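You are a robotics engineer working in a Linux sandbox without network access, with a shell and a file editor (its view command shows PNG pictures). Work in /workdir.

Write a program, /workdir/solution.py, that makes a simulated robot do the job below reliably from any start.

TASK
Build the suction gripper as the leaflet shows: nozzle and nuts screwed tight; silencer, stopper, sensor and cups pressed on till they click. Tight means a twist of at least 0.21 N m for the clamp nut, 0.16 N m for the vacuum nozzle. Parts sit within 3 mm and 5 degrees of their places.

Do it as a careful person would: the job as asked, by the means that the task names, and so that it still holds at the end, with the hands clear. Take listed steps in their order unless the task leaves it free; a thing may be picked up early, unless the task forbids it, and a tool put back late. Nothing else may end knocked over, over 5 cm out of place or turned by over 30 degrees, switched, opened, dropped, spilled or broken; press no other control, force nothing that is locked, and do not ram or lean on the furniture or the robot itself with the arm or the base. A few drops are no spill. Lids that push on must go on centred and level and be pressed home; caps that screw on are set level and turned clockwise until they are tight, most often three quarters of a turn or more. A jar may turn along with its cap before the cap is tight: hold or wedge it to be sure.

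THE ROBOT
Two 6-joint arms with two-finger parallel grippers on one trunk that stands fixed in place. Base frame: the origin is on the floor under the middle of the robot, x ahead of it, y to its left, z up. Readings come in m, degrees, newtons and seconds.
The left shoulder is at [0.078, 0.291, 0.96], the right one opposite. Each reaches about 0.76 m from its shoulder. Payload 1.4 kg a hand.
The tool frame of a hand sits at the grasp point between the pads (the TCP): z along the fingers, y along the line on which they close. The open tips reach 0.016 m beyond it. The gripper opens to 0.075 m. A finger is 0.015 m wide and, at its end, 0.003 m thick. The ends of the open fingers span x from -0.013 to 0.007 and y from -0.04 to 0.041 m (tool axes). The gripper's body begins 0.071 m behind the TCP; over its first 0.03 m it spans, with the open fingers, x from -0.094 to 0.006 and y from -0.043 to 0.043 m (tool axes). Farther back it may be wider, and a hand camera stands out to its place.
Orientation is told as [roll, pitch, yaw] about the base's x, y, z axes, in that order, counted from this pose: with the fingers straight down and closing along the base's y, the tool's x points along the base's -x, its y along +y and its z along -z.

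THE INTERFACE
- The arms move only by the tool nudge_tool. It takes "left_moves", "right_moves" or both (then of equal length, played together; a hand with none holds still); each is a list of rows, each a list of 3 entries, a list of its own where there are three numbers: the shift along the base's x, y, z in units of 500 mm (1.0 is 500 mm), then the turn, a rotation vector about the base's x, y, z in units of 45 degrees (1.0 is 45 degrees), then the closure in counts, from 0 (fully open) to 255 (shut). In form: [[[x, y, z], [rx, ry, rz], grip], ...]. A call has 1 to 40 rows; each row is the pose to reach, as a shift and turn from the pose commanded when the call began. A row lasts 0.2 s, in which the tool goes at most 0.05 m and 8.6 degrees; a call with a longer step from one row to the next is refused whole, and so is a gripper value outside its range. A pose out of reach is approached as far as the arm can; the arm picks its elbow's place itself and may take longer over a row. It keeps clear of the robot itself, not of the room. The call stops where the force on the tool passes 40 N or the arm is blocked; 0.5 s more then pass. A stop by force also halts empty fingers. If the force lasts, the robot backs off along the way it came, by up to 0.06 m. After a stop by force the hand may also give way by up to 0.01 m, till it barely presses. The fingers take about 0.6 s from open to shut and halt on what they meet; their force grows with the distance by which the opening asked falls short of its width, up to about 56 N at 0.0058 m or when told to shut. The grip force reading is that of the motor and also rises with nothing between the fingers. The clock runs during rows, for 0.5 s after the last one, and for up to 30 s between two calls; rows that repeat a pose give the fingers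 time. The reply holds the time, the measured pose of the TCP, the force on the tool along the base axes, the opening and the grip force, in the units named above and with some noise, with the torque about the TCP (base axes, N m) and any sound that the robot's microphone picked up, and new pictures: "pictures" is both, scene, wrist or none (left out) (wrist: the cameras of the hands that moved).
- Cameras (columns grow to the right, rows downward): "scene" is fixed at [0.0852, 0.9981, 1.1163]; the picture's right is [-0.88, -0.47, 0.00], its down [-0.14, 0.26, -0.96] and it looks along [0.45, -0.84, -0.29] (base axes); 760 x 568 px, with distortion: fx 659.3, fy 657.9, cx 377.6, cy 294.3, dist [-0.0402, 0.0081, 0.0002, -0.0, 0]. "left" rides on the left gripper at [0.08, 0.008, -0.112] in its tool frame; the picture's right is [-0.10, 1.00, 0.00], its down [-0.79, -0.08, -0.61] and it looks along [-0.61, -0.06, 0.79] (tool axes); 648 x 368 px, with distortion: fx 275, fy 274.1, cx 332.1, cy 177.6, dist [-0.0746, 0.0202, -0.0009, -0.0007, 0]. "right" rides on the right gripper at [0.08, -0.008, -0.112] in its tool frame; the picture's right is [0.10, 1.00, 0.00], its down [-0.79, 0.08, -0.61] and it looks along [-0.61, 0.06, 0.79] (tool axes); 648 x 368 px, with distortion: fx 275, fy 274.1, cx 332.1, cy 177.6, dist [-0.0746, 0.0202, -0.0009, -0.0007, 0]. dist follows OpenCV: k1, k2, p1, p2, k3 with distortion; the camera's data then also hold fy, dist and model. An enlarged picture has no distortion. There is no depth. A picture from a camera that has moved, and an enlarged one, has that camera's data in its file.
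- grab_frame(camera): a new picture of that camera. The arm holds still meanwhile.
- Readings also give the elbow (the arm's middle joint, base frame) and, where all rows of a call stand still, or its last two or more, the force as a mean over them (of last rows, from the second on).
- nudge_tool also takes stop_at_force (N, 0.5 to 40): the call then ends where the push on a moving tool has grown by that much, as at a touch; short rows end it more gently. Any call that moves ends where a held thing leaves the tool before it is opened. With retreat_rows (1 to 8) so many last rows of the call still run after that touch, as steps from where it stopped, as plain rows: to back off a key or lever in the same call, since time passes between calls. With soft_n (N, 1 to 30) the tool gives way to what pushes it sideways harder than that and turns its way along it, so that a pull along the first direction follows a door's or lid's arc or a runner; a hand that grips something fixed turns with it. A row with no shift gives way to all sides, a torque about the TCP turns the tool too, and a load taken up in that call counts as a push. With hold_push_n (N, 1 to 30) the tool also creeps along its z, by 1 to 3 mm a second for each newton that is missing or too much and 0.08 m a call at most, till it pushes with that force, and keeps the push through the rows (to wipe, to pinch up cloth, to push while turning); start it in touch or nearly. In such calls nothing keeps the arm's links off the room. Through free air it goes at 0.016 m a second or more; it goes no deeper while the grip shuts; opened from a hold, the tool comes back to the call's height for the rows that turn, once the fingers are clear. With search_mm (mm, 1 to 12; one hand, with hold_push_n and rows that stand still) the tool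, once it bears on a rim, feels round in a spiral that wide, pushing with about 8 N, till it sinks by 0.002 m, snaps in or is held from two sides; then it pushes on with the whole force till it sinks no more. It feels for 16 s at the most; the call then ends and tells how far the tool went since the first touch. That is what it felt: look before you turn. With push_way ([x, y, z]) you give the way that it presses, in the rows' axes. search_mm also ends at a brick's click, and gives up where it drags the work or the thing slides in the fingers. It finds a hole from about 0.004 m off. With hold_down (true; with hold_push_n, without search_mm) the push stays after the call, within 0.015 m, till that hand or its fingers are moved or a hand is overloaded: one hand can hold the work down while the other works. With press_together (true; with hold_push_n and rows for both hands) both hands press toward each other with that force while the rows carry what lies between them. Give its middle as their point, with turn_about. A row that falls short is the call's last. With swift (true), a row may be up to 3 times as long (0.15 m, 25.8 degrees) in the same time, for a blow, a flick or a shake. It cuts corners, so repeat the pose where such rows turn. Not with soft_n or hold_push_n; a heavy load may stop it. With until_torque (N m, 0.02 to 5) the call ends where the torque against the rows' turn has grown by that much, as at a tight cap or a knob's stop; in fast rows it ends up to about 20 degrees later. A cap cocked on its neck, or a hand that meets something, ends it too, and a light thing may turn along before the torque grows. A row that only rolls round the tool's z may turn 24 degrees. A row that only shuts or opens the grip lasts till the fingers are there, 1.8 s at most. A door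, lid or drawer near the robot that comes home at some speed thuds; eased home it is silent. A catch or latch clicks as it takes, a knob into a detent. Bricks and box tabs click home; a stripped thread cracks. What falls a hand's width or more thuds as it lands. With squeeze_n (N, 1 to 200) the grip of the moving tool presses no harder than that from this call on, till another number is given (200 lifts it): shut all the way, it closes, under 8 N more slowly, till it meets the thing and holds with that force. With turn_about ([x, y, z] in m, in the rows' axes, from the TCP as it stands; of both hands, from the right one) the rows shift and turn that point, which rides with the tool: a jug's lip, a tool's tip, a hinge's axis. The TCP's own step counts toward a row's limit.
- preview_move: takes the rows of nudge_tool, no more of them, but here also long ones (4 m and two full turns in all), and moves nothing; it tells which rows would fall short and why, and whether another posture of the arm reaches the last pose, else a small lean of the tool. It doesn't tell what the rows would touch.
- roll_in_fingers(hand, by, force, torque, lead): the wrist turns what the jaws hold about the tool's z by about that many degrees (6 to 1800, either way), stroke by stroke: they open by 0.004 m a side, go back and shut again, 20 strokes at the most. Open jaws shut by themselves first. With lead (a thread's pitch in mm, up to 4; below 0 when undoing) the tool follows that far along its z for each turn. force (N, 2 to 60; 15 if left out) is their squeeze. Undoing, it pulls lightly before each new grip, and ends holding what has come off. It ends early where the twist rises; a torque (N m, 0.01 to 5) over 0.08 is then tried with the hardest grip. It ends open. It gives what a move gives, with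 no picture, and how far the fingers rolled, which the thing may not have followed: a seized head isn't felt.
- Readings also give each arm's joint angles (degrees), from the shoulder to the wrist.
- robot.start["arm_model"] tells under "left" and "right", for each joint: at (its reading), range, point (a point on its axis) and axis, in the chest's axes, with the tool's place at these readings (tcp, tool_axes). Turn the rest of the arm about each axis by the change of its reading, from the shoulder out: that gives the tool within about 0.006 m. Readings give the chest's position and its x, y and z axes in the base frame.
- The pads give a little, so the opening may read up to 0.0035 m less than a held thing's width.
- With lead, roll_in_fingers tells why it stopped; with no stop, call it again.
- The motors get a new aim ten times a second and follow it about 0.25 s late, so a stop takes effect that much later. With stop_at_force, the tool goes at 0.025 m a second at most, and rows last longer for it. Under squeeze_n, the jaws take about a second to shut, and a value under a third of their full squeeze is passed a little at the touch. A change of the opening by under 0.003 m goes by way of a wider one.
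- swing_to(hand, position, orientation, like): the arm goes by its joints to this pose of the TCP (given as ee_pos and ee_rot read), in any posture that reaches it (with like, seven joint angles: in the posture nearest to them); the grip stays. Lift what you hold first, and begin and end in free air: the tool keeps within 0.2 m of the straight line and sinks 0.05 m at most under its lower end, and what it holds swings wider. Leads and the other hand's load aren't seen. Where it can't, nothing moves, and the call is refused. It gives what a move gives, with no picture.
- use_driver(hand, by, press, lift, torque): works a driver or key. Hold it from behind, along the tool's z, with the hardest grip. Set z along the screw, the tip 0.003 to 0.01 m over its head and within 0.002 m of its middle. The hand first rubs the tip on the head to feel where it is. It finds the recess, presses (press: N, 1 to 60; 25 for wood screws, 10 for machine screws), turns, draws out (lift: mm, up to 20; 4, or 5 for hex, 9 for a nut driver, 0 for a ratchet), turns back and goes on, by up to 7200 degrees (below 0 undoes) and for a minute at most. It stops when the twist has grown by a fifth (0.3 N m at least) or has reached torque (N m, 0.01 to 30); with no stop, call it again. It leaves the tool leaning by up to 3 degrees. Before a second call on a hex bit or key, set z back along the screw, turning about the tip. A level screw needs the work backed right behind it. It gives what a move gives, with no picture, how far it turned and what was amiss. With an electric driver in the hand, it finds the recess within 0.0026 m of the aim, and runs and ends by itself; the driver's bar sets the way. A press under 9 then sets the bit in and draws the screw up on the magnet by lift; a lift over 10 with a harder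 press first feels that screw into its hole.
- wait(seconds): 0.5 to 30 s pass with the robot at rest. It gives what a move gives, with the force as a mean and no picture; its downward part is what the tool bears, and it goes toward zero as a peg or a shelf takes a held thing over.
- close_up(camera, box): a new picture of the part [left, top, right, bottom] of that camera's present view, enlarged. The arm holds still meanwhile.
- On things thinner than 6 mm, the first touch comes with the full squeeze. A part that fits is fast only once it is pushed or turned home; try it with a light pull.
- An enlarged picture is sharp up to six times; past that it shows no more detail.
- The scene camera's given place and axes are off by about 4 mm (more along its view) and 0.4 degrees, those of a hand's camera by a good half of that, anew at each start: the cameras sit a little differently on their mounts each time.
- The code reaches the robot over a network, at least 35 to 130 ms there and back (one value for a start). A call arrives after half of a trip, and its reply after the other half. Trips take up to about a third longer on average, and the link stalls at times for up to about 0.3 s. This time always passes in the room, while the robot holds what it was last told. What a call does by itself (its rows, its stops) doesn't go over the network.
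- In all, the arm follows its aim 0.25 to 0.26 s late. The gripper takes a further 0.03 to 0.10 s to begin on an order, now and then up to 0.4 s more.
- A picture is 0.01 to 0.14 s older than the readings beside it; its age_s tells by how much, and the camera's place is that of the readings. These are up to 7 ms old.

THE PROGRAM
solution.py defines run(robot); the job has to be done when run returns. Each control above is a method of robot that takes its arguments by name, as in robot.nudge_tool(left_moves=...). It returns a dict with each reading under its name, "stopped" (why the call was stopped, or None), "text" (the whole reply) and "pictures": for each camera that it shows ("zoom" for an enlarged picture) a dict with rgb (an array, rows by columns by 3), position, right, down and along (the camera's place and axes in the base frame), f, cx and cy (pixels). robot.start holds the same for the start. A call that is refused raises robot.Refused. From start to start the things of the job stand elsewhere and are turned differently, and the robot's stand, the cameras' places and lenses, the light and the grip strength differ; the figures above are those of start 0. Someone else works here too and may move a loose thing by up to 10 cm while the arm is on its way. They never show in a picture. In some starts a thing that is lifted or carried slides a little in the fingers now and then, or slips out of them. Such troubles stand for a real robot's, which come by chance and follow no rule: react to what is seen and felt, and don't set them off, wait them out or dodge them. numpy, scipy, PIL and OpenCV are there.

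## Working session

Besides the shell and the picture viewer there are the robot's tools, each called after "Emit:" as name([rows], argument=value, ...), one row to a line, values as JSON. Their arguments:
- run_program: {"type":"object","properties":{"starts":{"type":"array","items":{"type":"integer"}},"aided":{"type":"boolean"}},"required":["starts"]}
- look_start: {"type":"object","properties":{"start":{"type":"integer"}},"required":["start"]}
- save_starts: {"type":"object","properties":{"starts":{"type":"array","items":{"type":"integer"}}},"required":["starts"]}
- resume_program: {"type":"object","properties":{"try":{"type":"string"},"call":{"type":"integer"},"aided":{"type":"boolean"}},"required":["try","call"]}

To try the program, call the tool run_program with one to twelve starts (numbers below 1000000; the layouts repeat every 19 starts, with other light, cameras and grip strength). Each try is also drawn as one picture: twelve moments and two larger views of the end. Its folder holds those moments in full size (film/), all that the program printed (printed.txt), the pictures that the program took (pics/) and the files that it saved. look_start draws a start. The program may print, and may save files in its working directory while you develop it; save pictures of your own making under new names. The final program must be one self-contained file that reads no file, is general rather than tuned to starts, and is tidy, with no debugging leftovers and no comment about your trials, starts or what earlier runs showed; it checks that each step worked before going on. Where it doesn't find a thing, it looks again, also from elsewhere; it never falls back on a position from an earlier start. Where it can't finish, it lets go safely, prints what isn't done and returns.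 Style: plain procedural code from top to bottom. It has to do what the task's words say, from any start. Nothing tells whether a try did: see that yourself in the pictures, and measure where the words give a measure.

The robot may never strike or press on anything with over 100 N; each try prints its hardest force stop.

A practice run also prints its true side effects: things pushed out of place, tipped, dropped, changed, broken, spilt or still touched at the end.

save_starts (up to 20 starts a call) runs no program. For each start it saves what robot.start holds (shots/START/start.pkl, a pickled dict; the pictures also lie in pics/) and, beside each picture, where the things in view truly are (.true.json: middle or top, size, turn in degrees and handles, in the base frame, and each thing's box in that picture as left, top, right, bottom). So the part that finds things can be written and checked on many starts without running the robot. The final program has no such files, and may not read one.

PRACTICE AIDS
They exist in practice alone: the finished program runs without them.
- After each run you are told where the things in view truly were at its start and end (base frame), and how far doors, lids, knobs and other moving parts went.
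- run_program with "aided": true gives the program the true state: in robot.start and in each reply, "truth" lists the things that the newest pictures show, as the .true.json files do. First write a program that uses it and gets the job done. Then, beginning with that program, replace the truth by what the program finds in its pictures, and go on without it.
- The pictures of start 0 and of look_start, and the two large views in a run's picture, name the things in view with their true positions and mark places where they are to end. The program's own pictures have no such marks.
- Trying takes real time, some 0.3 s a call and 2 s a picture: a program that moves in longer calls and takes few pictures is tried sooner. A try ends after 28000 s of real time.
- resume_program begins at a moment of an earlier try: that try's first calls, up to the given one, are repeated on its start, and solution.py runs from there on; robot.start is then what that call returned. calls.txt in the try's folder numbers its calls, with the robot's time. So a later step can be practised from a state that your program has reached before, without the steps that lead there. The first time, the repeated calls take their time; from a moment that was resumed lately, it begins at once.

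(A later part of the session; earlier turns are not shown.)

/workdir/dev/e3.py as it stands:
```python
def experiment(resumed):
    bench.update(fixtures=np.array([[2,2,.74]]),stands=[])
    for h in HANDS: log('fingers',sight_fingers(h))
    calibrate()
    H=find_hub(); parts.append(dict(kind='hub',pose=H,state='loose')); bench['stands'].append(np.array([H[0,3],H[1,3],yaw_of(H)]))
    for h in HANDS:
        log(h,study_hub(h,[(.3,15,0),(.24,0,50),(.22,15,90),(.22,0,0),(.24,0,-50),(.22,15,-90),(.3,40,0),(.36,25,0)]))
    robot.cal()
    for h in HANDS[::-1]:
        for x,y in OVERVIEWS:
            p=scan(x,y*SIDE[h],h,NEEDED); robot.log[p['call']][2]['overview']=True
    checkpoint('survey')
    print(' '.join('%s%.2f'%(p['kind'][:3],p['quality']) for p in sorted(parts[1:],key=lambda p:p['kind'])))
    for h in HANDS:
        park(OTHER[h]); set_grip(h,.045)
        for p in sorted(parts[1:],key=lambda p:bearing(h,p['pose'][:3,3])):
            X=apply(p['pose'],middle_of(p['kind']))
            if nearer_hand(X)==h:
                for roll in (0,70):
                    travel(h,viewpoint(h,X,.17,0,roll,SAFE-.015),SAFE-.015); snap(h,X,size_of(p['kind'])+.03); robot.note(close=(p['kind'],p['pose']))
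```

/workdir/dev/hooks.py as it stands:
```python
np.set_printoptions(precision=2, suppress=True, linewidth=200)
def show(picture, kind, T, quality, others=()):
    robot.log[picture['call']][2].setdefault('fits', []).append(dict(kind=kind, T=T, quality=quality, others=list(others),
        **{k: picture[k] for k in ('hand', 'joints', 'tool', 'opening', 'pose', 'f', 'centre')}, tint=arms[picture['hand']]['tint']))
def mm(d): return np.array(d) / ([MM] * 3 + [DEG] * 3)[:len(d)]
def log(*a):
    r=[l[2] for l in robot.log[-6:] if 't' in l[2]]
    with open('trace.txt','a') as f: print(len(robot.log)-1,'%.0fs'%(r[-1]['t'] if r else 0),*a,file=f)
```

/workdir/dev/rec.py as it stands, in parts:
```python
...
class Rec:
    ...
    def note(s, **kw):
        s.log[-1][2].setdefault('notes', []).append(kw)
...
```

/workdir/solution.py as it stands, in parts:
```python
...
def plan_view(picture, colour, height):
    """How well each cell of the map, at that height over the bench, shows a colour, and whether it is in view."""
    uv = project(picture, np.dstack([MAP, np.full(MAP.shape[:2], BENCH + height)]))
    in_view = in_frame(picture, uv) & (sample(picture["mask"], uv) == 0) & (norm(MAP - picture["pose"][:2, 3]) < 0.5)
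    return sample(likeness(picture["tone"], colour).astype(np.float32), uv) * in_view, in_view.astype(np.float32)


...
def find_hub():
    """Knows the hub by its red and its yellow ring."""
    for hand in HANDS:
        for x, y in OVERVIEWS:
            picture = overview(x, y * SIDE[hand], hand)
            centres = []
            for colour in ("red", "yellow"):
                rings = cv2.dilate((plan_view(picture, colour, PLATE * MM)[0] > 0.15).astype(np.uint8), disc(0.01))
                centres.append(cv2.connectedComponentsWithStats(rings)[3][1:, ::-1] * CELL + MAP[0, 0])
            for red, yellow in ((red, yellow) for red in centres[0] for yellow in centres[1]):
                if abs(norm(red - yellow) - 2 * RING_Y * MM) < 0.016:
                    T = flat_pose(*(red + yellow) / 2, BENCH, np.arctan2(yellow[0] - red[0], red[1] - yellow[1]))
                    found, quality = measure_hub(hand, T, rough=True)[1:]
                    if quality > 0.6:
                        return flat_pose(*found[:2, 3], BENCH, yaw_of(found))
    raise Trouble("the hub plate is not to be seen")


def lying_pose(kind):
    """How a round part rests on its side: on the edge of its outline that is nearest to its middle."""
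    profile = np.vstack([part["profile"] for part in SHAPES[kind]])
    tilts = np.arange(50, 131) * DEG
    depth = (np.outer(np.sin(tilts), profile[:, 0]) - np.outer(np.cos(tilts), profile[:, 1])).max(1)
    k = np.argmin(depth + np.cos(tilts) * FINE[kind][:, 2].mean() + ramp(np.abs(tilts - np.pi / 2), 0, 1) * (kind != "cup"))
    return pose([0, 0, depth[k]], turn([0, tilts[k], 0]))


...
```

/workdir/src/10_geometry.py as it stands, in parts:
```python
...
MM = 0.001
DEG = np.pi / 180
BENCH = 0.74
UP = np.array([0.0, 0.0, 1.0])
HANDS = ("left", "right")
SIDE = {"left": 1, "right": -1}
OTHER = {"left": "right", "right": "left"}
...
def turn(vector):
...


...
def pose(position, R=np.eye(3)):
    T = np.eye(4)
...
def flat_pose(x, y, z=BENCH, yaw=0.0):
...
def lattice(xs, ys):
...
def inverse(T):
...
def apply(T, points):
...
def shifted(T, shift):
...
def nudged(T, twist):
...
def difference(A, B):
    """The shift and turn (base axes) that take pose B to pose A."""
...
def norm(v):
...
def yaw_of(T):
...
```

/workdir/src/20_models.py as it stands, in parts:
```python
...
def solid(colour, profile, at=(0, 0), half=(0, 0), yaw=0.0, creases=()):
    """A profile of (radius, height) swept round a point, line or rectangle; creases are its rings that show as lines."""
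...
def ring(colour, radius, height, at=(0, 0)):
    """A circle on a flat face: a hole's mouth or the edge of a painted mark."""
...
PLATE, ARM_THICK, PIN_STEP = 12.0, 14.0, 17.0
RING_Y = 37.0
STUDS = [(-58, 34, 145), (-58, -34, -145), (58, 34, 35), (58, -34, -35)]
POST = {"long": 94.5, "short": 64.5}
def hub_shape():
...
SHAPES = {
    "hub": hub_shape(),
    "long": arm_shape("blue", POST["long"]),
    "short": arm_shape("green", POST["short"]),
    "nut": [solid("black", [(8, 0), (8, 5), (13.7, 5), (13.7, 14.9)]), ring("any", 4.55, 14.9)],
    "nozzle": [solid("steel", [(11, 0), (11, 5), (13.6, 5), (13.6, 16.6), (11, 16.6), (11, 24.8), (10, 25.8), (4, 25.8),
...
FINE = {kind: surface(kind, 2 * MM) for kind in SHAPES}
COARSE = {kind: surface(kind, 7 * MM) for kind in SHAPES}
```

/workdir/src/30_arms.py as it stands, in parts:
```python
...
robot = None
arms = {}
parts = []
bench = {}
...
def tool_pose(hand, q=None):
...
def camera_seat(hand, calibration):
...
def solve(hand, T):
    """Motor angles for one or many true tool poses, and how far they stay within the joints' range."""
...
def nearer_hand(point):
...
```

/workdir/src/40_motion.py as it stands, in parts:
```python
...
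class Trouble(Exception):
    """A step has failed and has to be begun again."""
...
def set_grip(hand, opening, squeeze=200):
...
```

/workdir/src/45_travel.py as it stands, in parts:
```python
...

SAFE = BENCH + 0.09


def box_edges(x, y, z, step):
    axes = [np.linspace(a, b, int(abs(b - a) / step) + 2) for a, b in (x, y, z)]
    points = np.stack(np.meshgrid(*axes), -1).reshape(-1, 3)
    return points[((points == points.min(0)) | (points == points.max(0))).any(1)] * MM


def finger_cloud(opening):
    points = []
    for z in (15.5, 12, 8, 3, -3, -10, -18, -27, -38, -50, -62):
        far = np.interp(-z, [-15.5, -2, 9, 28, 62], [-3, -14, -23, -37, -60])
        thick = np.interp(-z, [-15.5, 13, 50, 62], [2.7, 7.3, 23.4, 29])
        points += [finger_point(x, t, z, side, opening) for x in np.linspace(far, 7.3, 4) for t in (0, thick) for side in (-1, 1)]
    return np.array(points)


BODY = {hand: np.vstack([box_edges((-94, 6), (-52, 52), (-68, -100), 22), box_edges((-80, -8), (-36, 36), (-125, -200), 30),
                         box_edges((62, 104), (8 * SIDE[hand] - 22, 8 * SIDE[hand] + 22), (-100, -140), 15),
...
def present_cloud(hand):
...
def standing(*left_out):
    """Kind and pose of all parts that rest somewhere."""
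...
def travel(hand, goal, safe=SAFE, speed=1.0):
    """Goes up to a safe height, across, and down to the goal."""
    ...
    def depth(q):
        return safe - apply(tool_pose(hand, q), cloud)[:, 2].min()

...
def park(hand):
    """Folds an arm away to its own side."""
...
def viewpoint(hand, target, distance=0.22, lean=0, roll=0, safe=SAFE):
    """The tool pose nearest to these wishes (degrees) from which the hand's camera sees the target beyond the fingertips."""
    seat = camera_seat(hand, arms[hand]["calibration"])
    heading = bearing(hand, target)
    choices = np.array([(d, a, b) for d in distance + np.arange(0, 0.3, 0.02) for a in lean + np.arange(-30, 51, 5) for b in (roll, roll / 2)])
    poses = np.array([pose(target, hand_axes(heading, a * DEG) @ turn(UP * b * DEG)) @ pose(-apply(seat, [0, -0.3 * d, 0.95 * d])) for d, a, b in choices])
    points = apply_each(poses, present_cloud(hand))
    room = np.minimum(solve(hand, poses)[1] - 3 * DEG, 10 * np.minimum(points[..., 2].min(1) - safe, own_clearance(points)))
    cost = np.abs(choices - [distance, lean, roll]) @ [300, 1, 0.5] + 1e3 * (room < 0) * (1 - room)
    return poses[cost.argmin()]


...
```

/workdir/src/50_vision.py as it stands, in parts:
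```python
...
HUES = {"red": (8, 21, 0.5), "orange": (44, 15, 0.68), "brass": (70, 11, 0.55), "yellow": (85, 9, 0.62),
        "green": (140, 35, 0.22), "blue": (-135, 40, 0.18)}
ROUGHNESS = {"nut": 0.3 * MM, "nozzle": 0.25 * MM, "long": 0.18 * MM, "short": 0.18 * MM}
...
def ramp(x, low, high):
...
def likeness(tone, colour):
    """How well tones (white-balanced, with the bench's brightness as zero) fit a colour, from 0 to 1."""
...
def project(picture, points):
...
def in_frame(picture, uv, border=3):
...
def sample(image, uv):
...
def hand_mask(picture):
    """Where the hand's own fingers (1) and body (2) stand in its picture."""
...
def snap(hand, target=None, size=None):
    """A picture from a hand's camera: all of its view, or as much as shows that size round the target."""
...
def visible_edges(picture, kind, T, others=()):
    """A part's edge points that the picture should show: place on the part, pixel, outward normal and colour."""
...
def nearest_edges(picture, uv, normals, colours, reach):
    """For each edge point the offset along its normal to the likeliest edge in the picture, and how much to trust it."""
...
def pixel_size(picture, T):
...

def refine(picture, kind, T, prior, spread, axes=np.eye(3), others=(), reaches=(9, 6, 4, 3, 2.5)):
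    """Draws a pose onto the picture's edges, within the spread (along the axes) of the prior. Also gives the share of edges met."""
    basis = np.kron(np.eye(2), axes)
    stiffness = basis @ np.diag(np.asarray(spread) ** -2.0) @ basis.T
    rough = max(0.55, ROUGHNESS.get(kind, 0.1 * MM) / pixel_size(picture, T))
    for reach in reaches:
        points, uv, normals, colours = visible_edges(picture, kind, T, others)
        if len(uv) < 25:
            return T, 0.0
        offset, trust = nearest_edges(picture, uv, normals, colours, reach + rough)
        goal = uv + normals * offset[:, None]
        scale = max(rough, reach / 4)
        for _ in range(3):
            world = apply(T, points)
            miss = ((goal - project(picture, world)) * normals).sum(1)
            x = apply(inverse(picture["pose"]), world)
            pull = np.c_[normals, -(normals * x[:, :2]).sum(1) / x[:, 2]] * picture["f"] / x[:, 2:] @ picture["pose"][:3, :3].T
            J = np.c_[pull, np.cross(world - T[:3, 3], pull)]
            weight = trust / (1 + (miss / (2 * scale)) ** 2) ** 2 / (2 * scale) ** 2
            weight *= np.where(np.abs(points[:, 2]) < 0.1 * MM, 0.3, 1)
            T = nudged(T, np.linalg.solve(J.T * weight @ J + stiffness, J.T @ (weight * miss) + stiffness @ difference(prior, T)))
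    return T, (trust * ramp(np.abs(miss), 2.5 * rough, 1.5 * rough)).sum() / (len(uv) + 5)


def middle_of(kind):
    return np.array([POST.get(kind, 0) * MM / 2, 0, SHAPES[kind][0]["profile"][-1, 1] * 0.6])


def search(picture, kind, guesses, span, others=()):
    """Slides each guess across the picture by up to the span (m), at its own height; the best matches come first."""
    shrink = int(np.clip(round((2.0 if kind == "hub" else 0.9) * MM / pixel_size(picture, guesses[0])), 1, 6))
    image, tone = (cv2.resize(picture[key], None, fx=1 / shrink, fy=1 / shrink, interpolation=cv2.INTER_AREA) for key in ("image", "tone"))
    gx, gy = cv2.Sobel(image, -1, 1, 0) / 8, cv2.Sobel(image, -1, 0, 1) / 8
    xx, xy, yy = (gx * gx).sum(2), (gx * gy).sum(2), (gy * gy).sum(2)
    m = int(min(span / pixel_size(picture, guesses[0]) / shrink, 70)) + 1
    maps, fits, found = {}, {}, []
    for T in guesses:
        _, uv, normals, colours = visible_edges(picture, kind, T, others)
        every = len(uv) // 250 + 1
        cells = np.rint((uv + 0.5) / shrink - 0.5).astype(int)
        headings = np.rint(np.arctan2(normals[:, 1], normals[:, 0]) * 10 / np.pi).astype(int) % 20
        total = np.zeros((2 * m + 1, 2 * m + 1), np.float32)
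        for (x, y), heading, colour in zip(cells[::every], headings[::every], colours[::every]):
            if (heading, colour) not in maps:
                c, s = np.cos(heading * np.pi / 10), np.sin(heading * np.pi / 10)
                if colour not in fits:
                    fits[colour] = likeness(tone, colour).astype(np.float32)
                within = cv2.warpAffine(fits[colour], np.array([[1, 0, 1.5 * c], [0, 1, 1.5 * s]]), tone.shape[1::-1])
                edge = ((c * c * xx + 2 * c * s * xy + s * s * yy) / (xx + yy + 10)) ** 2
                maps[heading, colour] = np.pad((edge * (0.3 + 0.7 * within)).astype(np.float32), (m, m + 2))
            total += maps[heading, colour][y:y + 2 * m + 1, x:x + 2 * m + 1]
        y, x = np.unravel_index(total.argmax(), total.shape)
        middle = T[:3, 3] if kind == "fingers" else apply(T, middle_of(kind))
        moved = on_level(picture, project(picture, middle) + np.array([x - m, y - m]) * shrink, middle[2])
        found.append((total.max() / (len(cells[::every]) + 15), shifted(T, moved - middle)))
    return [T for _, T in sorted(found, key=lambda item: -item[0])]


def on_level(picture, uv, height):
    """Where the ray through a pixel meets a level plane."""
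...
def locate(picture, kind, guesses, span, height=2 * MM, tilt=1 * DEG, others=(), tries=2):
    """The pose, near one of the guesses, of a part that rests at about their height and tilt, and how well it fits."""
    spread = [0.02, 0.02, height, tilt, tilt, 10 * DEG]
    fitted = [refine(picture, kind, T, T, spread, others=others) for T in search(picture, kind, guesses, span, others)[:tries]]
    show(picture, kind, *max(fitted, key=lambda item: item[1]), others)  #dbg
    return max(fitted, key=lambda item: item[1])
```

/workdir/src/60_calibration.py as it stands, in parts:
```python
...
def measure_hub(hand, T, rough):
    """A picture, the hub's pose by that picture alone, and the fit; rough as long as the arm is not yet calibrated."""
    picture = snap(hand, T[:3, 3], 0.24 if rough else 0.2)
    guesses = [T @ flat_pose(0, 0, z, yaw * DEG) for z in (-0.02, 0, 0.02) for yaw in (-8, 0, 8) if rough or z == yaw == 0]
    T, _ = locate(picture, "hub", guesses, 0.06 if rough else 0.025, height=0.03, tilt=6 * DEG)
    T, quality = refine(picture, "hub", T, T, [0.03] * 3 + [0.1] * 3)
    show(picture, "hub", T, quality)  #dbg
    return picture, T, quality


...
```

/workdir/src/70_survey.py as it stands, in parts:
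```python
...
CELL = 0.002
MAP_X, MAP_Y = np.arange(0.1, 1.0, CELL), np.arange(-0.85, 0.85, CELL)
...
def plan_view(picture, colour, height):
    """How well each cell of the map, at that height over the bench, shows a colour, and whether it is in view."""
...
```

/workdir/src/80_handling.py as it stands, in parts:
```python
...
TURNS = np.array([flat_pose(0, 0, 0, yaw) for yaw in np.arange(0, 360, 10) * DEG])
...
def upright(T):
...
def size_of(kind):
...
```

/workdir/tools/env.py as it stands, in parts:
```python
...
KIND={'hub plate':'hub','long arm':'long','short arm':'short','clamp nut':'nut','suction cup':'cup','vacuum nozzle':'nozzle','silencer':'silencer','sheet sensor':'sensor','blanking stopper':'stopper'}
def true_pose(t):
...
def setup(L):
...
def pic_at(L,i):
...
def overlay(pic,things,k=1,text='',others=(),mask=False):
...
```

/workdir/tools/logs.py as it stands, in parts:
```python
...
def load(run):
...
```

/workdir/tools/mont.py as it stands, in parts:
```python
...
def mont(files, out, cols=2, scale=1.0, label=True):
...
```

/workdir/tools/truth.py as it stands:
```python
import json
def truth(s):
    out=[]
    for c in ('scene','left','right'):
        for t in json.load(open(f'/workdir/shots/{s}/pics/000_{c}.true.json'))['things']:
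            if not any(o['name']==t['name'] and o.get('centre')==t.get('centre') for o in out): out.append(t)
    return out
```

View /tmp/m.png

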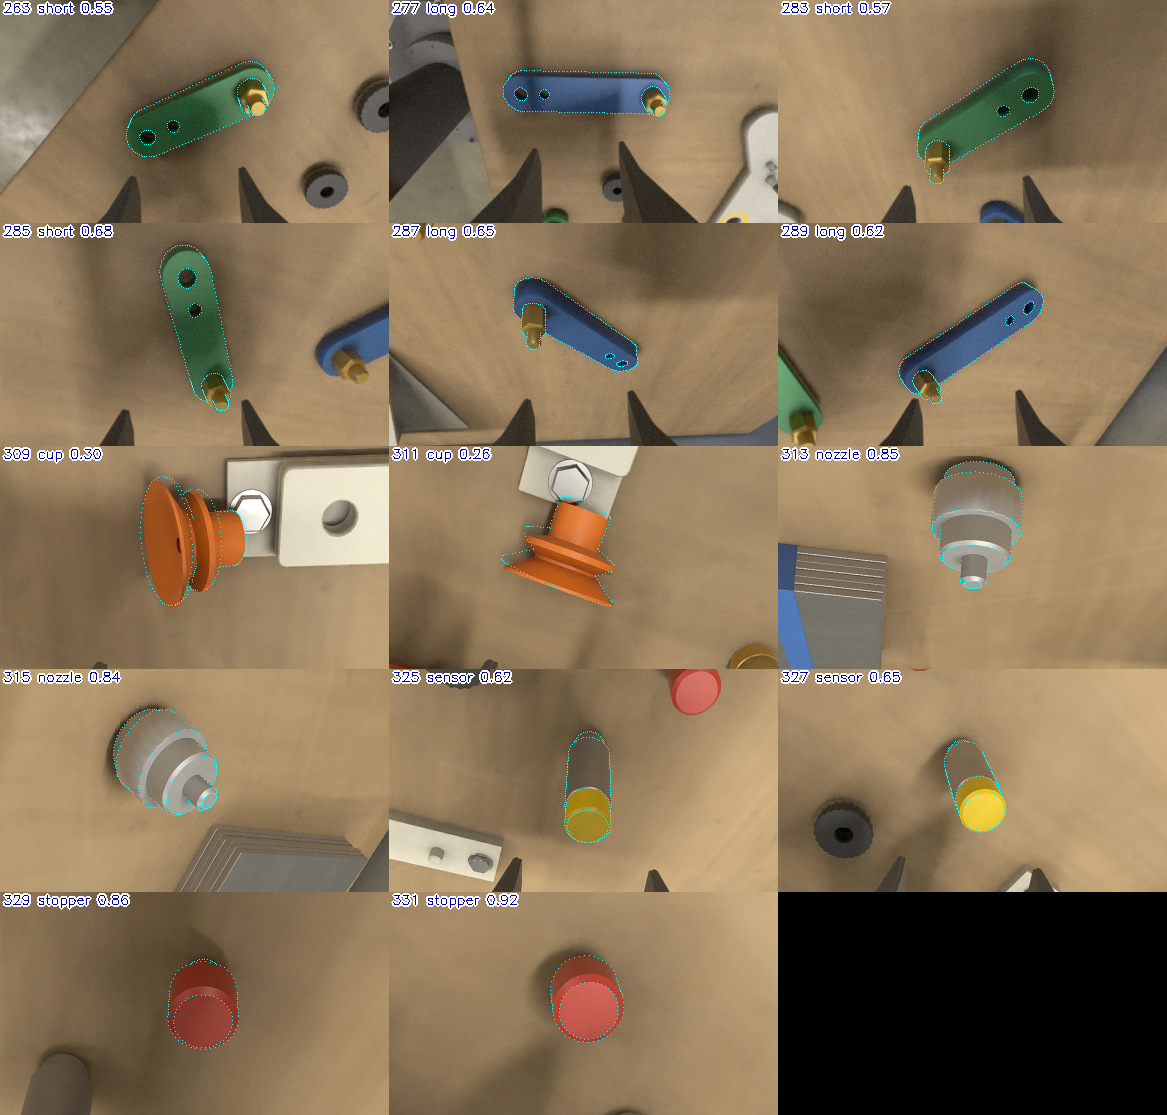

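```bash
cd /workdir && cat > /tmp/a.py <<'E'
exec(open('/workdir/tools/env.py').read())
L=load_log('017_start13'); setup(L)
a,p,b,s,lens,st=pickle.load(open('runs/017_start13/state_survey.pkl','rb'))
for h in HANDS: arms[h]['calibration']=a[h]['calibration']
A=[];Hs=[]
for i,l in enumerate(L):
    for n in l[2].get('notes',[]):
        if 'close' in n and n['close'][0] in POST and i<290: A.append((pic_at(L,i),*n['close']))
    F=l[2].get('fits')
    if F and F[-1]['kind']=='hub' and F[-1]['quality']>.68: Hs.append((pic_at(L,i),'hub',p[0]['pose']))
def test(S):
    out=[]
    for pic,k,T in S:
        F,q=locate(pic,k,[T],.01,5*MM,1*DEG); F,q=refine(pic,k,F,T,[.01]*3+[.01,.01,.1])
        out.append((q,(F[2,3]-BENCH)/MM))
    out=np.array(out); return 'q %.3f min %.2f z %.2f +- %.2f'%(out[:,0].mean(),out[:,0].min(),out[:,1].mean(),out[:,1].std())
def slab(r,h,c): return [(r-c,0),(r,c),(r,h-c),(r-c,h)]
print('arms',test(A)); print('hub',test(Hs))
for r,c in ((13,1),(13,1.5),(13,2),(12.8,1.5)):
    for k,col in (('long','blue'),('short','green')):
        SHAPES[k][0]=solid(col,slab(r,14,c),(POST[k]/2,0),(POST[k]/2,0))
    print('arm',r,c,test(A))
for e,c in ((0,1),(0,1.5),(0,2),(-.2,1.5)):
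    S=hub_shape(); S[0]=solid('white',slab(2.1+e,12,c),half=(65.9,51.9))
    for j,((x,y,yaw),leg) in enumerate(zip(STUDS,(52,52,36,36))):
        way=np.array([np.cos(yaw*DEG),np.sin(yaw*DEG)]); S[6+3*j]=solid('white',slab(15+e,12,c),(x,y)+way*leg/2,(leg/2,0),yaw*DEG)
    SHAPES['hub']=S; print('hub',e,c,test(Hs))
ims=[Image.fromarray(A[0][0]['rgb'][80:290,190:480]).resize((870,630),3),Image.fromarray(Hs[4][0]['rgb'][60:270,190:480]).resize((870,630),3)]
mont(ims,'/tmp/m.png',2,.75)
E
python3 /tmp/a.py
```

```text
arms q 0.660 min 0.57 z 0.14 +- 0.91
hub q 0.849 min 0.75 z -0.02 +- 0.42
arm 13 1 q 0.650 min 0.56 z -0.53 +- 1.02
arm 13 1.5 q 0.632 min 0.56 z -0.35 +- 1.09
arm 13 2 q 0.643 min 0.57 z -0.17 +- 1.13
arm 12.8 1.5 q 0.652 min 0.57 z 0.23 +- 1.27
hub 0 1 q 0.841 min 0.73 z 0.00 +- 0.34
hub 0 1.5 q 0.828 min 0.70 z 0.29 +- 0.33
hub 0 2 q 0.792 min 0.65 z 0.47 +- 0.35
hub -0.2 1.5 q 0.813 min 0.68 z 0.52 +- 0.37
```

View /tmp/m.png

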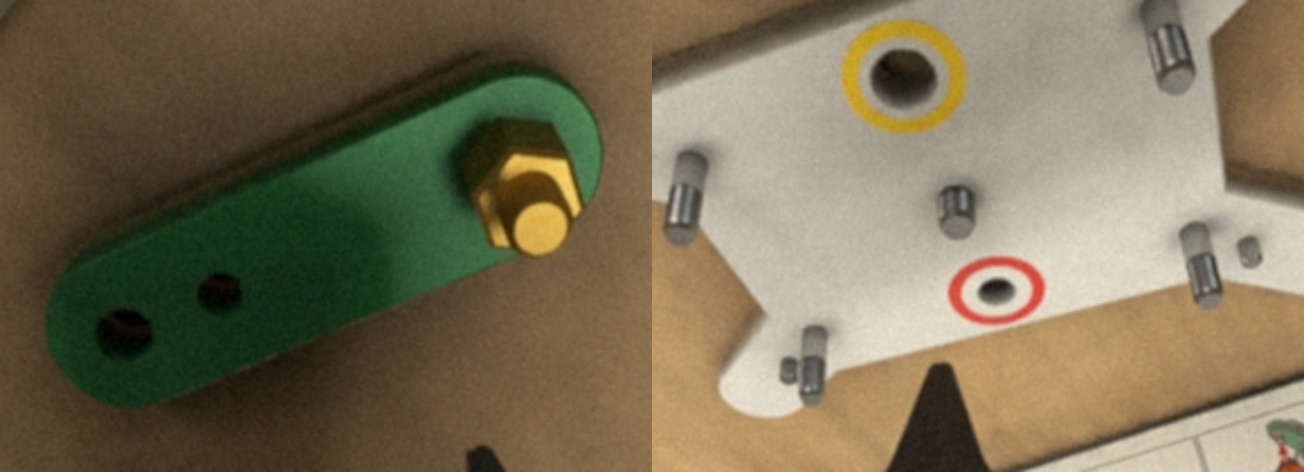

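```bash
cd /workdir && python3 - <<'E'
import re
s=open('src/50_vision.py').read()
old=s[s.index('def refine('):s.index('def middle_of')]
new='''def refine(picture, kind, T, prior, spread, axes=np.eye(3), others=(), reaches=(9, 6, 4, 3, 2.5)):
    """Draws a pose onto the picture's edges, within the spread (along the axes) of the prior. Also gives the share of edges met.
    Blur may make the whole outline swell a little, which must not be taken for nearness."""
    basis, pixel = np.kron(np.eye(2), axes), pixel_size(picture, T)
    stiffness, swell = np.diag(np.full(7, (pixel / (0.15 * MM)) ** 2)), 0.0
    stiffness[:6, :6] = basis @ np.diag(np.asarray(spread) ** -2.0) @ basis.T
    rough = max(0.55, ROUGHNESS.get(kind, 0.1 * MM) / pixel)
    for reach in reaches:
        points, uv, normals, colours = visible_edges(picture, kind, T, others)
        if len(uv) < 25:
            return T, 0.0
        offset, trust = nearest_edges(picture, uv, normals, colours, reach + rough)
        goal = uv + normals * offset[:, None]
        scale = max(rough, reach / 4)
        for _ in range(3):
            world = apply(T, points)
            miss = ((goal - project(picture, world)) * normals).sum(1) - swell
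            x = apply(inverse(picture["pose"]), world)
            pull = np.c_[normals, -(normals * x[:, :2]).sum(1) / x[:, 2]] * picture["f"] / x[:, 2:] @ picture["pose"][:3, :3].T
            J = np.c_[pull, np.cross(world - T[:3, 3], pull), np.ones(len(uv))]
            weight = trust / (1 + (miss / (2 * scale)) ** 2) ** 2 / (2 * scale) ** 2
            weight *= np.where(np.abs(points[:, 2]) < 0.1 * MM, 0.3, 1) * min(1, 100 / len(uv))
            step = np.linalg.solve(J.T * weight @ J + stiffness, J.T @ (weight * miss) + stiffness @ np.r_[difference(prior, T), -swell])
            T, swell = nudged(T, step[:6]), swell + step[6]
    return T, (trust * ramp(np.abs(miss), 2.5 * rough, 1.5 * rough)).sum() / (len(uv) + 5)


'''
open('src/50_vision.py','w').write(s.replace(old,new))
E
cat > /tmp/a.py <<'E'
exec(open('/workdir/tools/env.py').read())
L=load_log('017_start13'); setup(L)
a,p,b,s,lens,st=pickle.load(open('runs/017_start13/state_survey.pkl','rb'))
for h in HANDS: arms[h]['calibration']=a[h]['calibration']
TR=[true_pose(t) for t in truth(13) if t['name'] in KIND]
S={}
for i,l in enumerate(L):
    for n in l[2].get('notes',[]):
        if 'close' in n:
            k,T=n['close']
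            if k=='stopper' or any(kk==k and norm((G-T)[:2,3])<.03 for kk,G in TR):
                S.setdefault(k if upright(T) else 'lying',[]).append((pic_at(L,i),k,flat_pose(*T[:2,3],BENCH,yaw_of(T)) if upright(T) else T))
    F=l[2].get('fits')
    if F and F[-1]['kind']=='hub' and F[-1]['quality']>.68: S.setdefault('hub',[]).append((pic_at(L,i),'hub',p[0]['pose']))
def test(S):
    out=[]
    for pic,k,T in S:
        F,q=locate(pic,k,[T],.01,1.5*MM,.5*DEG)
        out.append((q,(F[2,3]-BENCH)/MM))
    out=np.array(out); return 'q %.3f min %.2f z %.2f +- %.2f'%(out[:,0].mean(),out[:,0].min(),out[:,1].mean(),out[:,1].std())
for k in S: print(k,test(S[k]))
for k in ('long','short','hub','nut'):
    for sol in SHAPES[k]:
        if len(sol['profile'])>1: sol['creases']=(len(sol['profile'])-1,)
    print('crease',k,test(S[k]))
ims=[]
for pic,k,T in S['lying']:
    F,q=locate(pic,k,[T],.01,3*MM,30*DEG); F,q=refine(pic,k,F,F,[.02,.02,.003,.5,.5,.5],reaches=(16,12,9,6,4,3,2.5))
    print(q,np.arccos(T[2,2])/DEG,np.arccos(F[2,2])/DEG,(apply(F,FINE[k])[:,2].min()-BENCH)/MM); ims.append(overlay(pic,[(k,F)],.7))
mont(ims,'/tmp/m.png',2)
E
python3 /tmp/a.py; python3 - <<'E'
import sys; sys.path.insert(0,'/workdir/tools')
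from truth import truth
for s in (11,13,17):
    for t in truth(s):
        if (t['name']=='suction cup' and abs(t['centre'][2]-.753)>.001) or (t['name']=='sheet sensor' and t['centre'][2]<.76): print(s,t)
E
```

```text
hub q 0.851 min 0.75 z 0.09 +- 0.35
short q 0.668 min 0.57 z 1.01 +- 0.58
nut q 0.831 min 0.79 z -0.29 +- 0.07
long q 0.685 min 0.65 z 0.08 +- 0.29
cup q 0.907 min 0.86 z -0.34 +- 0.02
silencer q 0.861 min 0.83 z -0.63 +- 0.05
lying q 0.273 min 0.25 z 5.88 +- 0.32
nozzle q 0.838 min 0.83 z -2.90 +- 0.70
sensor q 0.637 min 0.62 z -1.19 +- 0.08
stopper q 0.893 min 0.87 z -0.52 +- 0.06
crease long q 0.667 min 0.64 z 0.04 +- 0.13
crease short q 0.652 min 0.57 z 0.84 +- 0.72
crease hub q 0.843 min 0.76 z 0.05 +- 0.36
crease nut q 0.852 min 0.80 z -0.29 +- 0.08
0.9349053842511791 61.651877361747296 69.21899514338608 -3.257891729269824
0.8984756992030417 61.651877361747296 66.15641555072169 -3.966388977412749
11 {'name': 'sheet sensor', 'centre': [0.478, -0.113, 0.749], 'size': [0.019, 0.019, 0.058], 'yaw': -89.0, 'tilt': 90, 'foot_top_z': [0.738, 0.76], 'box': [417, 293, 445, 306]}
13 {'name': 'suction cup', 'centre': [0.476, -0.347, 0.755], 'size': [0.04, 0.04, 0.026], 'yaw': 175.0, 'tilt': 69, 'foot_top_z': [0.728, 0.781], 'box': [436, 426, 473, 466]}
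17 {'name': 'suction cup', 'centre': [0.531, -0.251, 0.754], 'size': [0.04, 0.04, 0.026], 'yaw': 99.0, 'tilt': 63, 'foot_top_z': [0.727, 0.781], 'box': [472, 375, 506, 410]}
```

```bash
cd /workdir && cat > /tmp/a.py <<'E'
exec(open('/workdir/tools/env.py').read())
P=[]
for s in range(19):
    tr=truth(s); P+=[t['centre'][:2] for t in tr if t['name'] in KIND]
    o=[(t['name'],t.get('centre') or t.get('top')) for t in tr if t['name'] not in KIND]
    if o: print(s,o)
P=np.array(P); print(P.min(0),P.max(0))
L=load_log('017_start13'); setup(L); p0=pic_at(L,48)
def cover(V):
    tot=0
    for h in HANDS:
        arms[h]['opening']=.001
        for x,y,roll in V:
            T=viewpoint(h,np.array([x,y*SIDE[h],BENCH]),.34,-5,roll*SIDE[h],SAFE+.03)
            p=dict(p0,tool=T,pose=T@camera_seat(h,arms[h]['calibration'])); p['mask']=hand_mask(p)
            tot=tot+plan_view(p,'any',0)[1]
            if h=='left': c=apply(T,present_cloud(h)); print((x,y,roll),T[:3,3],'max x-z/2',(c[:,0]-(c[:,2]-BENCH)/2).max().round(2))
    im=cv2.applyColorMap((np.clip(tot,0,4)*60).astype('u1'),cv2.COLORMAP_VIRIDIS)[...,::-1].copy()
    for x,y in P: cv2.circle(im,(int((y-MAP_Y[0])/CELL),int((x-MAP_X[0])/CELL)),2,(255,0,0),-1)
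    return Image.fromarray(im[::-1,::-1])
mont([cover([(.5,.1,0),(.64,.3,0),(.47,.45,70),(.31,.4,0),(.31,.12,0)]),cover([(.5,.1,0),(.62,.3,60),(.47,.45,-70),(.31,.4,0),(.33,.12,-50)])],'/tmp/m.png',2,.65)
E
python3 /tmp/a.py; grep -h -i leaflet runs/*/printed.txt | head -3
```

```text
[ 0.24 -0.56] [0.8  0.57]
(0.5, 0.1, 0) [0.44 0.13 0.94] max x-z/2 0.39
(0.64, 0.3, 0) [0.55 0.3  0.93] max x-z/2 0.49
(0.47, 0.45, 70) [0.43 0.47 0.94] max x-z/2 0.39
(0.31, 0.4, 0) [0.29 0.4  0.95] max x-z/2 0.27
(0.31, 0.12, 0) [0.3  0.13 0.95] max x-z/2 0.27
(0.5, 0.1, 0) [0.44 0.13 0.94] max x-z/2 0.39
(0.62, 0.3, 60) [0.55 0.33 0.93] max x-z/2 0.48
(0.47, 0.45, -70) [0.45 0.41 0.94] max x-z/2 0.36
(0.31, 0.4, 0) [0.29 0.4  0.95] max x-z/2 0.27
(0.33, 0.12, -50) [0.31 0.1  0.95] max x-z/2 0.29
```

View /tmp/m.png

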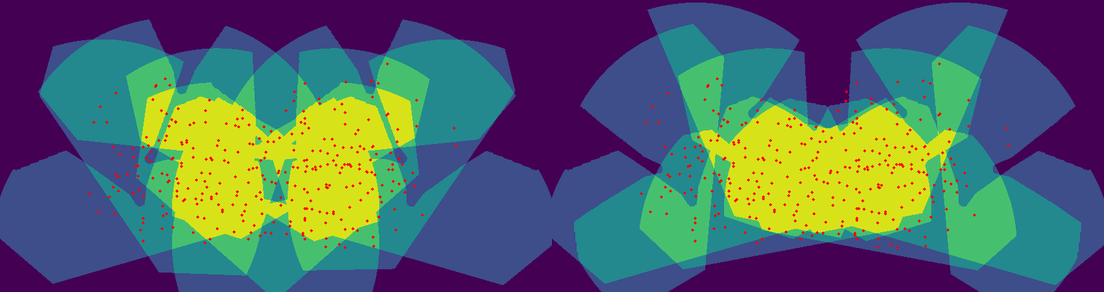

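```bash
cd /workdir && grep -E "stroke|rise" runs/015_start3/trace.txt | cut -c1-170 | tail -22; tail -32 runs/015_start3/trace.txt | cut -c1-130 | head -22
```

```text
130 258s   rise 3.3 q 0.63
134 270s   stroke 4 False [0.1  0.12]
139 279s   rise 2.4 q 0.68
150 297s   stroke 5 False [0.1  0.11 0.11 0.13 0.1  0.11 0.14 0.12]
155 306s   rise 1.5 q 0.68
159 313s   stroke 6 False [0.09]
163 317s   rise 1.4 q 0.72
181 338s   stroke 7 True [0.09 0.04 0.04 0.04 0.01 0.05 0.05 0.05 0.05 0.07 0.1  0.07 0.09 0.1 ]
185 341s   rise 1.2 q 0.70
188 347s   stroke 8 False [0.14]
192 351s   rise 1.3 q 0.74
210 371s   stroke 9 True [0.07 0.09 0.09 0.12 0.08 0.08 0.05 0.05 0.03 0.1  0.06 0.03 0.05 0.1 ]
214 375s   rise 1.1 q 0.71
217 381s   stroke 10 False [0.15]
221 384s   rise 0.9 q 0.70
240 406s   stroke 11 True [0.11 0.11 0.07 0.1  0.09 0.02 0.03 0.1  0.08 0.04 0.05 0.03 0.05 0.01]
244 410s   rise 0.8 q 0.74
246 415s   stroke 12 False [0.13]
250 419s   rise 0.8 q 0.70
268 439s   stroke 13 True [ 0.09  0.06  0.    0.07 -0.02  0.08  0.03  0.07  0.08  0.13  0.16  0.26  0.2   0.3 ]
272 443s   rise 0.6 q 0.70
279 452s   stroke 14 True [0.27 0.31 0.33]
311 508s   seen long 0.67 [-0.42 -6.13 -2.74  0.18  0.19 -1.  ]
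313 512s   seen long 0.64 [ 0.1  -2.01 -0.55  0.09  0.2  -0.16]
313 512s TROUBLE the long lies differently than planned
313 512s bring long to [0.48 0.32] 140 cost 10.9
313 512s pick long [0.62 0.06 0.74] {'hand': 'left', 'lean': 21, 'rank': 2} 4.7
316 518s   seen long 0.66 [ 0.15  0.4  -0.08  0.06  0.12 -0.05]
318 520s   seen long 0.67 [ 0.39 -0.06 -0.28  0.23  0.28  0.25]
320 524s   width 14.8 [-0.43 -0.03  0.93 -0.03 -0.09 -0.15]
322 529s   in hand 0.73 [ 0.56  0.05 -0.86  0.05  0.93  0.07]
329 540s   seen long 0.64 [-4.97  1.   -2.24  0.12  0.35 -0.29]
329 540s pick long [0.48 0.32 0.74] {'hand': 'left', 'lean': 0, 'rank': 0} 0.9
332 546s   seen long 0.92 [ 0.89 -0.95 -0.79 -0.03 -0.04  0.14]
334 548s   seen long 0.84 [-0.   -0.84  0.68 -0.09 -0.14 -0.13]
339 557s   width 25.2 [ 0.78  0.27  0.57 -0.35 -0.12  0.09]
341 561s   in hand 0.80 [ 1.78 -0.06 -1.16  0.03  1.75 -0.34]
342 561s   seen hub 0.58 [ 2.74 -3.25 -1.43  0.15  0.04 -0.14]
344 564s   in hand 0.84 [-1.02 -0.16  0.84  0.16 -1.11 -0.16]
345 564s   seen hub 0.41 [ 0.71 -2.1  -0.58  0.07 -0.09 -0.55]
349 571s   at [-0.12 -0.55 29.   -0.15 -0.12 -0.1 ]
350 575s   at [ 0.11 -0.31 29.04 -0.2  -0.12  0.6 ]
351 580s   at [ 0.02 -0.97 28.84 -0.21 -0.24  0.85]
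354 582s   in hand 0.83 [-0.1  -0.13  0.17  0.16 -0.14  0.09]
```

```bash
cd /workdir && cat > src/70_survey.py <<'E'


# ---------------------------------------------------------------- finding things on the bench

NEEDED = {"long": 2, "short": 2, "cup": 4, "sensor": 1, "stopper": 1, "silencer": 1, "nut": 4, "nozzle": 1}
# What gives each part away from afar: a patch's colour, its radius, and its height when standing or lying (mm).
PATCHES = {"long": ("blue", 11, [11]), "short": ("green", 11, [11]), "cup": ("orange", 17, [20]), "sensor": ("yellow", 9, [53, 9]),
           "stopper": ("red", 9, [16]), "silencer": ("brass", 9, [14]), "nut": ("black", 12, [11]), "nozzle": ("steel", 12, [16])}
# Places to look at, for the left hand and mirrored for the right, with the hand's roll.
OVERVIEWS = [(0.5, 0.1, 0), (0.64, 0.2, 0), (0.6, 0.42, -60), (0.31, 0.42, 0), (0.47, 0.45, 70), (0.31, 0.12, 0)]
TOUR = [(hand, x, y * SIDE[hand], roll * SIDE[hand]) for hand in HANDS for x, y, roll in OVERVIEWS]


def disc(radius):
    size = 2 * round(radius / CELL) + 1
    return cv2.getStructuringElement(cv2.MORPH_ELLIPSE, (size, size))


def blurred(layer, radius):
    return cv2.filter2D(layer.astype(np.float32), -1, disc(radius) / disc(radius).sum())


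def overview(hand, x, y, roll):
    park(OTHER[hand])
    if arms[hand]["grip"] < 250:
        set_grip(hand, MM)
    travel(hand, viewpoint(hand, np.array([x, y, BENCH]), 0.34, -5, roll, SAFE + 0.03), SAFE + 0.02)
    return snap(hand)


def plan_view(picture, colour, height):
    """How well each cell of the map, at that height over the bench, shows a colour, and whether it is in view."""
    uv = project(picture, np.dstack([MAP, np.full(MAP.shape[:2], BENCH + height)]))
    in_view = in_frame(picture, uv) & (sample(picture["mask"], uv) == 0) & (norm(MAP - picture["pose"][:2, 3]) < 0.5)
    return sample(likeness(picture["tone"], colour).astype(np.float32), uv) * in_view, in_view


def chart_bench(pictures):
    """Maps the bench's outline and what is fixed on it: all that is neither bare wood nor a known part."""
    for picture in pictures:
        wood, in_view = plan_view(picture, "wood", 0)
        bench["bare"] |= cv2.morphologyEx((wood > 0.5).astype(np.uint8), cv2.MORPH_OPEN, disc(0.006))
        bench["seen"] |= in_view
    for kind, T in standing():
        for i, j in np.unique(np.stack(cells_of(apply(T, COARSE[kind])), 1), axis=0):
            cv2.circle(bench["bare"], (int(j), int(i)), 4, 1, -1)
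    top = np.zeros_like(bench["bare"])
    rims = cv2.findContours(cv2.morphologyEx(bench["bare"], cv2.MORPH_OPEN, disc(0.016)), cv2.RETR_EXTERNAL, cv2.CHAIN_APPROX_SIMPLE)[0]
    if not rims:
        raise Trouble("the bench is not to be seen")
    cv2.fillConvexPoly(top, cv2.convexHull(max(rims, key=cv2.contourArea)), 1)
    fixed = cv2.morphologyEx(cv2.erode(top, disc(0.01)) & bench["seen"] & ~bench["bare"], cv2.MORPH_OPEN, disc(0.006))
    # Narrow things are low racks. A broad one may be the leaflet, which rises steeply from its near edge.
    broad = cv2.morphologyEx(cv2.morphologyEx(fixed, cv2.MORPH_CLOSE, disc(0.008)), cv2.MORPH_OPEN, np.ones((30, 60), np.uint8))
    height = np.minimum(2.2 * CELL * np.cumsum(np.maximum.accumulate(broad), axis=0), 0.28)
    every = np.s_[::2, ::2]
    tops = np.dstack([MAP, BENCH + 0.016 + height])[every][(fixed[every] + height[every] > 0) & (height[every] < 0.2)]
    bench.update(fixtures=np.vstack([tops, tops - UP * 0.01]), relief=np.maximum(cv2.dilate(height, disc(0.016)) - 0.06, 0),
                 room=cv2.distanceTransform(top & bench["seen"] & ~fixed, cv2.DIST_L2, 5) * CELL)
    robot.note(bench=dict(bench, bare=bench["bare"].copy(), room=bench["room"].astype("f2"), relief=None))  #dbg


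def patches(pictures, kind):
    """The places where a round patch of the part's colour stands out from the wood, clearest first."""
    colour, radius, heights = PATCHES[kind]
    found = []
    for height in heights:
        shown, in_view = np.sum([plan_view(picture, colour, height * MM) for picture in pictures], axis=0)
        shown /= np.maximum(in_view, 1)
        score = (blurred(shown, radius * MM) - blurred(shown, 2.5 * radius * MM)) * (blurred(bench["bare"], 0.04) > 0.52)
        peaks = (score > 0.12) & (score >= cv2.dilate(score, disc(2 * radius * MM)))
        found += [(value, np.r_[place, BENCH + height * MM]) for value, place in zip(score[peaks], MAP[peaks])]
    log("patches", kind, np.sort([value for value, _ in found])[::-1][:12])  #dbg
    return [place for _, place in sorted(found, key=lambda item: -item[0])[:14]]


def lying_pose(kind):
    """How a round part rests on its side: on the edge of its outline that is nearest to its middle."""
    profile = np.vstack([part["profile"] for part in SHAPES[kind]])
    tilts = np.arange(50, 131) * DEG
    depth = (np.outer(np.sin(tilts), profile[:, 0]) - np.outer(np.cos(tilts), profile[:, 1])).max(1)
    k = np.argmin(depth + np.cos(tilts) * FINE[kind][:, 2].mean() + ramp(np.abs(tilts - np.pi / 2), 0, 1) * (kind != "cup"))
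    return pose([0, 0, depth[k]], turn([0, tilts[k], 0]))


def identify(kind, patch):
    """Looks closely at a patch and tries the part there, standing, then lying. Gives the best pose and how well it fits."""
    hand = nearer_hand(patch)
    park(OTHER[hand])
    travel(hand, viewpoint(hand, patch, 0.27 if kind in POST else 0.22))
    mark = np.array([POST.get(kind, 0) / 2, 0, PATCHES[kind][2][0]]) * MM
    picture = snap(hand, patch, size_of(kind) * 1.5 + 0.035)
    span = 0.02 + mark[0]

    def guesses(rest, turns):
        place = on_level(picture, project(picture, patch), BENCH + apply(rest, mark)[2])
        return [shifted(spin @ rest, place - apply(spin @ rest, mark)) for spin in turns]

    best = locate(picture, kind, guesses(np.eye(4), TURNS if kind in POST else TURNS[:1]), span, tilt=0.1 * DEG, others=standing(), tries=3)
    if best[1] < 0.7 and kind not in POST:
        lying = locate(picture, kind, guesses(lying_pose(kind), TURNS), span, 2 * MM, 8 * DEG, standing(), tries=4)
        best = lying if lying[1] > best[1] + 0.05 else best
    log("  try", kind, patch, "%.2f" % best[1], "" if upright(best[0]) else "lying")  #dbg
    return best


def missing(kind):
    return NEEDED[kind] - sum(part["kind"] == kind and part["state"] != "lost" for part in parts)


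def survey(views):
    """Looks over the bench from these views, then closely at what may be a missing part."""
    pictures = [overview(*view) for view in views]
    for p in pictures: robot.log[p["call"]][2]["overview"] = True  #dbg
    chart_bench(pictures)

    def is_new(point):
        return min(norm(apply(T, COARSE[kind])[:, :2] - point[:2]).min() for kind, T in standing()) > 0.01

    for kind in NEEDED:
        doubtful = []
        for patch in patches(pictures, kind) if missing(kind) else []:
            if missing(kind) and is_new(patch):
                T, quality = identify(kind, patch)
                if quality > 0.62:
                    parts.append(dict(kind=kind, pose=T, state="loose"))
                elif quality > (0.42 if PATCHES[kind][0] in HUES else 0.54):
                    doubtful.append((quality, T))
        for _, T in sorted(doubtful, key=lambda item: -item[0]):
            if missing(kind) and is_new(apply(T, middle_of(kind))):
                parts.append(dict(kind=kind, pose=T, state="loose"))
    chart_bench([])


def views_round(place):
    return [(nearer_hand(place), min(place[0], 0.66), place[1], roll) for roll in (-70, 0, 70)]


def find_hub(views):
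    """Knows the hub by its red and its yellow ring."""
    for view in views:
        picture = overview(*view)
        centres = []
        for colour in ("red", "yellow"):
            rings = cv2.dilate((plan_view(picture, colour, PLATE * MM)[0] > 0.15).astype(np.uint8), disc(0.01))
            centres.append(cv2.connectedComponentsWithStats(rings)[3][1:, ::-1] * CELL + MAP[0, 0])
        for red, yellow in ((red, yellow) for red in centres[0] for yellow in centres[1]):
            if abs(norm(red - yellow) - 2 * RING_Y * MM) < 0.016:
                T = flat_pose(*(red + yellow) / 2, BENCH, np.arctan2(yellow[0] - red[0], red[1] - yellow[1]))
                found, quality = measure_hub(view[0], T, rough=True)[1:]
                if quality > 0.55:
                    return flat_pose(*found[:2, 3], BENCH, yaw_of(found))
    raise Trouble("the hub plate is not to be seen")
E
python3 - <<'E'
def sub(f,a,b,n=1):
    s=open(f).read(); assert a in s,(f,a); open(f,'w').write(s.replace(a,b) if n==0 else s.replace(a,b,n))
f='/workdir/src/45_travel.py'
sub(f,'''SAFE = BENCH + 0.09
''','''SAFE = BENCH + 0.09
CELL = 0.002
MAP = lattice(0.1 + CELL * np.arange(450), -0.85 + CELL * np.arange(850)).reshape(450, 850, 2)


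def cells_of(points):
    cells = np.clip(np.rint((points[..., :2] - MAP[0, 0]) / CELL), 0, np.array(MAP.shape[:2]) - 1).astype(int)
    return cells[..., 0], cells[..., 1]


def room_at(points):
    """How far points on the bench are from its edge and from what is fixed on it."""
    return bench["room"][cells_of(points)]


def altitude(points):
    """The least height of each set of points, counted lower where something tall stands under them."""
    return (points[..., 2] - bench["relief"][cells_of(points)]).min(-1)
''')
sub(f,'return safe - apply(tool_pose(hand, q), cloud)[:, 2].min()','return safe - altitude(apply(tool_pose(hand, q), cloud))')
sub(f,'points[..., 2].min(1) - safe','altitude(points) - safe')
f='/workdir/src/20_models.py'
sub(f,'(13.7, 14.9)]), ring','(13.7, 14.9)], creases=(3,)), ring')
sub(f,'''    "hub": hub_shape(),
''','''    "hub": hub_shape(),
    "assembly": hub_shape(),
''')
f='/workdir/src/60_calibration.py'
sub(f,'(picture, "hub"','(picture, "assembly"',0)
f='/workdir/src/50_vision.py'
sub(f,'others=(), reaches=(9, 6, 4, 3, 2.5)):','others=(), slack=1.5 * MM):')
sub(f,'for reach in reaches:','for reach in np.geomspace(np.clip(slack / pixel, 6, 24), 2.5, 6):')
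sub(f,'(2.0 if kind == "hub" else 0.9)','(2.0 if kind == "assembly" else 0.9)')
sub(f,'''    fitted = [refine(picture, kind, T, T, spread, others=others) for T in search(picture, kind, guesses, span, others)[:tries]]
''','''    starts = search(picture, kind, guesses, span, others)[:tries] + guesses[:1]
    fitted = [refine(picture, kind, T, T, spread, others=others, slack=2.5 * MM) for T in starts]
''')
E
cat > tools/ed.py <<'E'
def sub(f,a,b,n=1):
    f='/workdir/src/'+[x for x in __import__('os').listdir('/workdir/src') if x.startswith(str(f))][0]
    s=open(f).read(); assert a in s,(f,a); open(f,'w').write(s.replace(a,b) if n==0 else s.replace(a,b,n))
def func(f,name,new):
    """replace a top-level function"""
    import re
    f='/workdir/src/'+[x for x in __import__('os').listdir('/workdir/src') if x.startswith(str(f))][0]
    s=open(f).read(); i=s.index('\ndef %s('%name)+1; m=re.search(r'\n\n\n\S',s[i:]); j=i+m.start()+1 if m else len(s)
    open(f,'w').write(s[:i]+new.strip('\n')+'\n'+s[j:] if new else s[:i-2]+s[j:])
E
```

```text
(no output)
```

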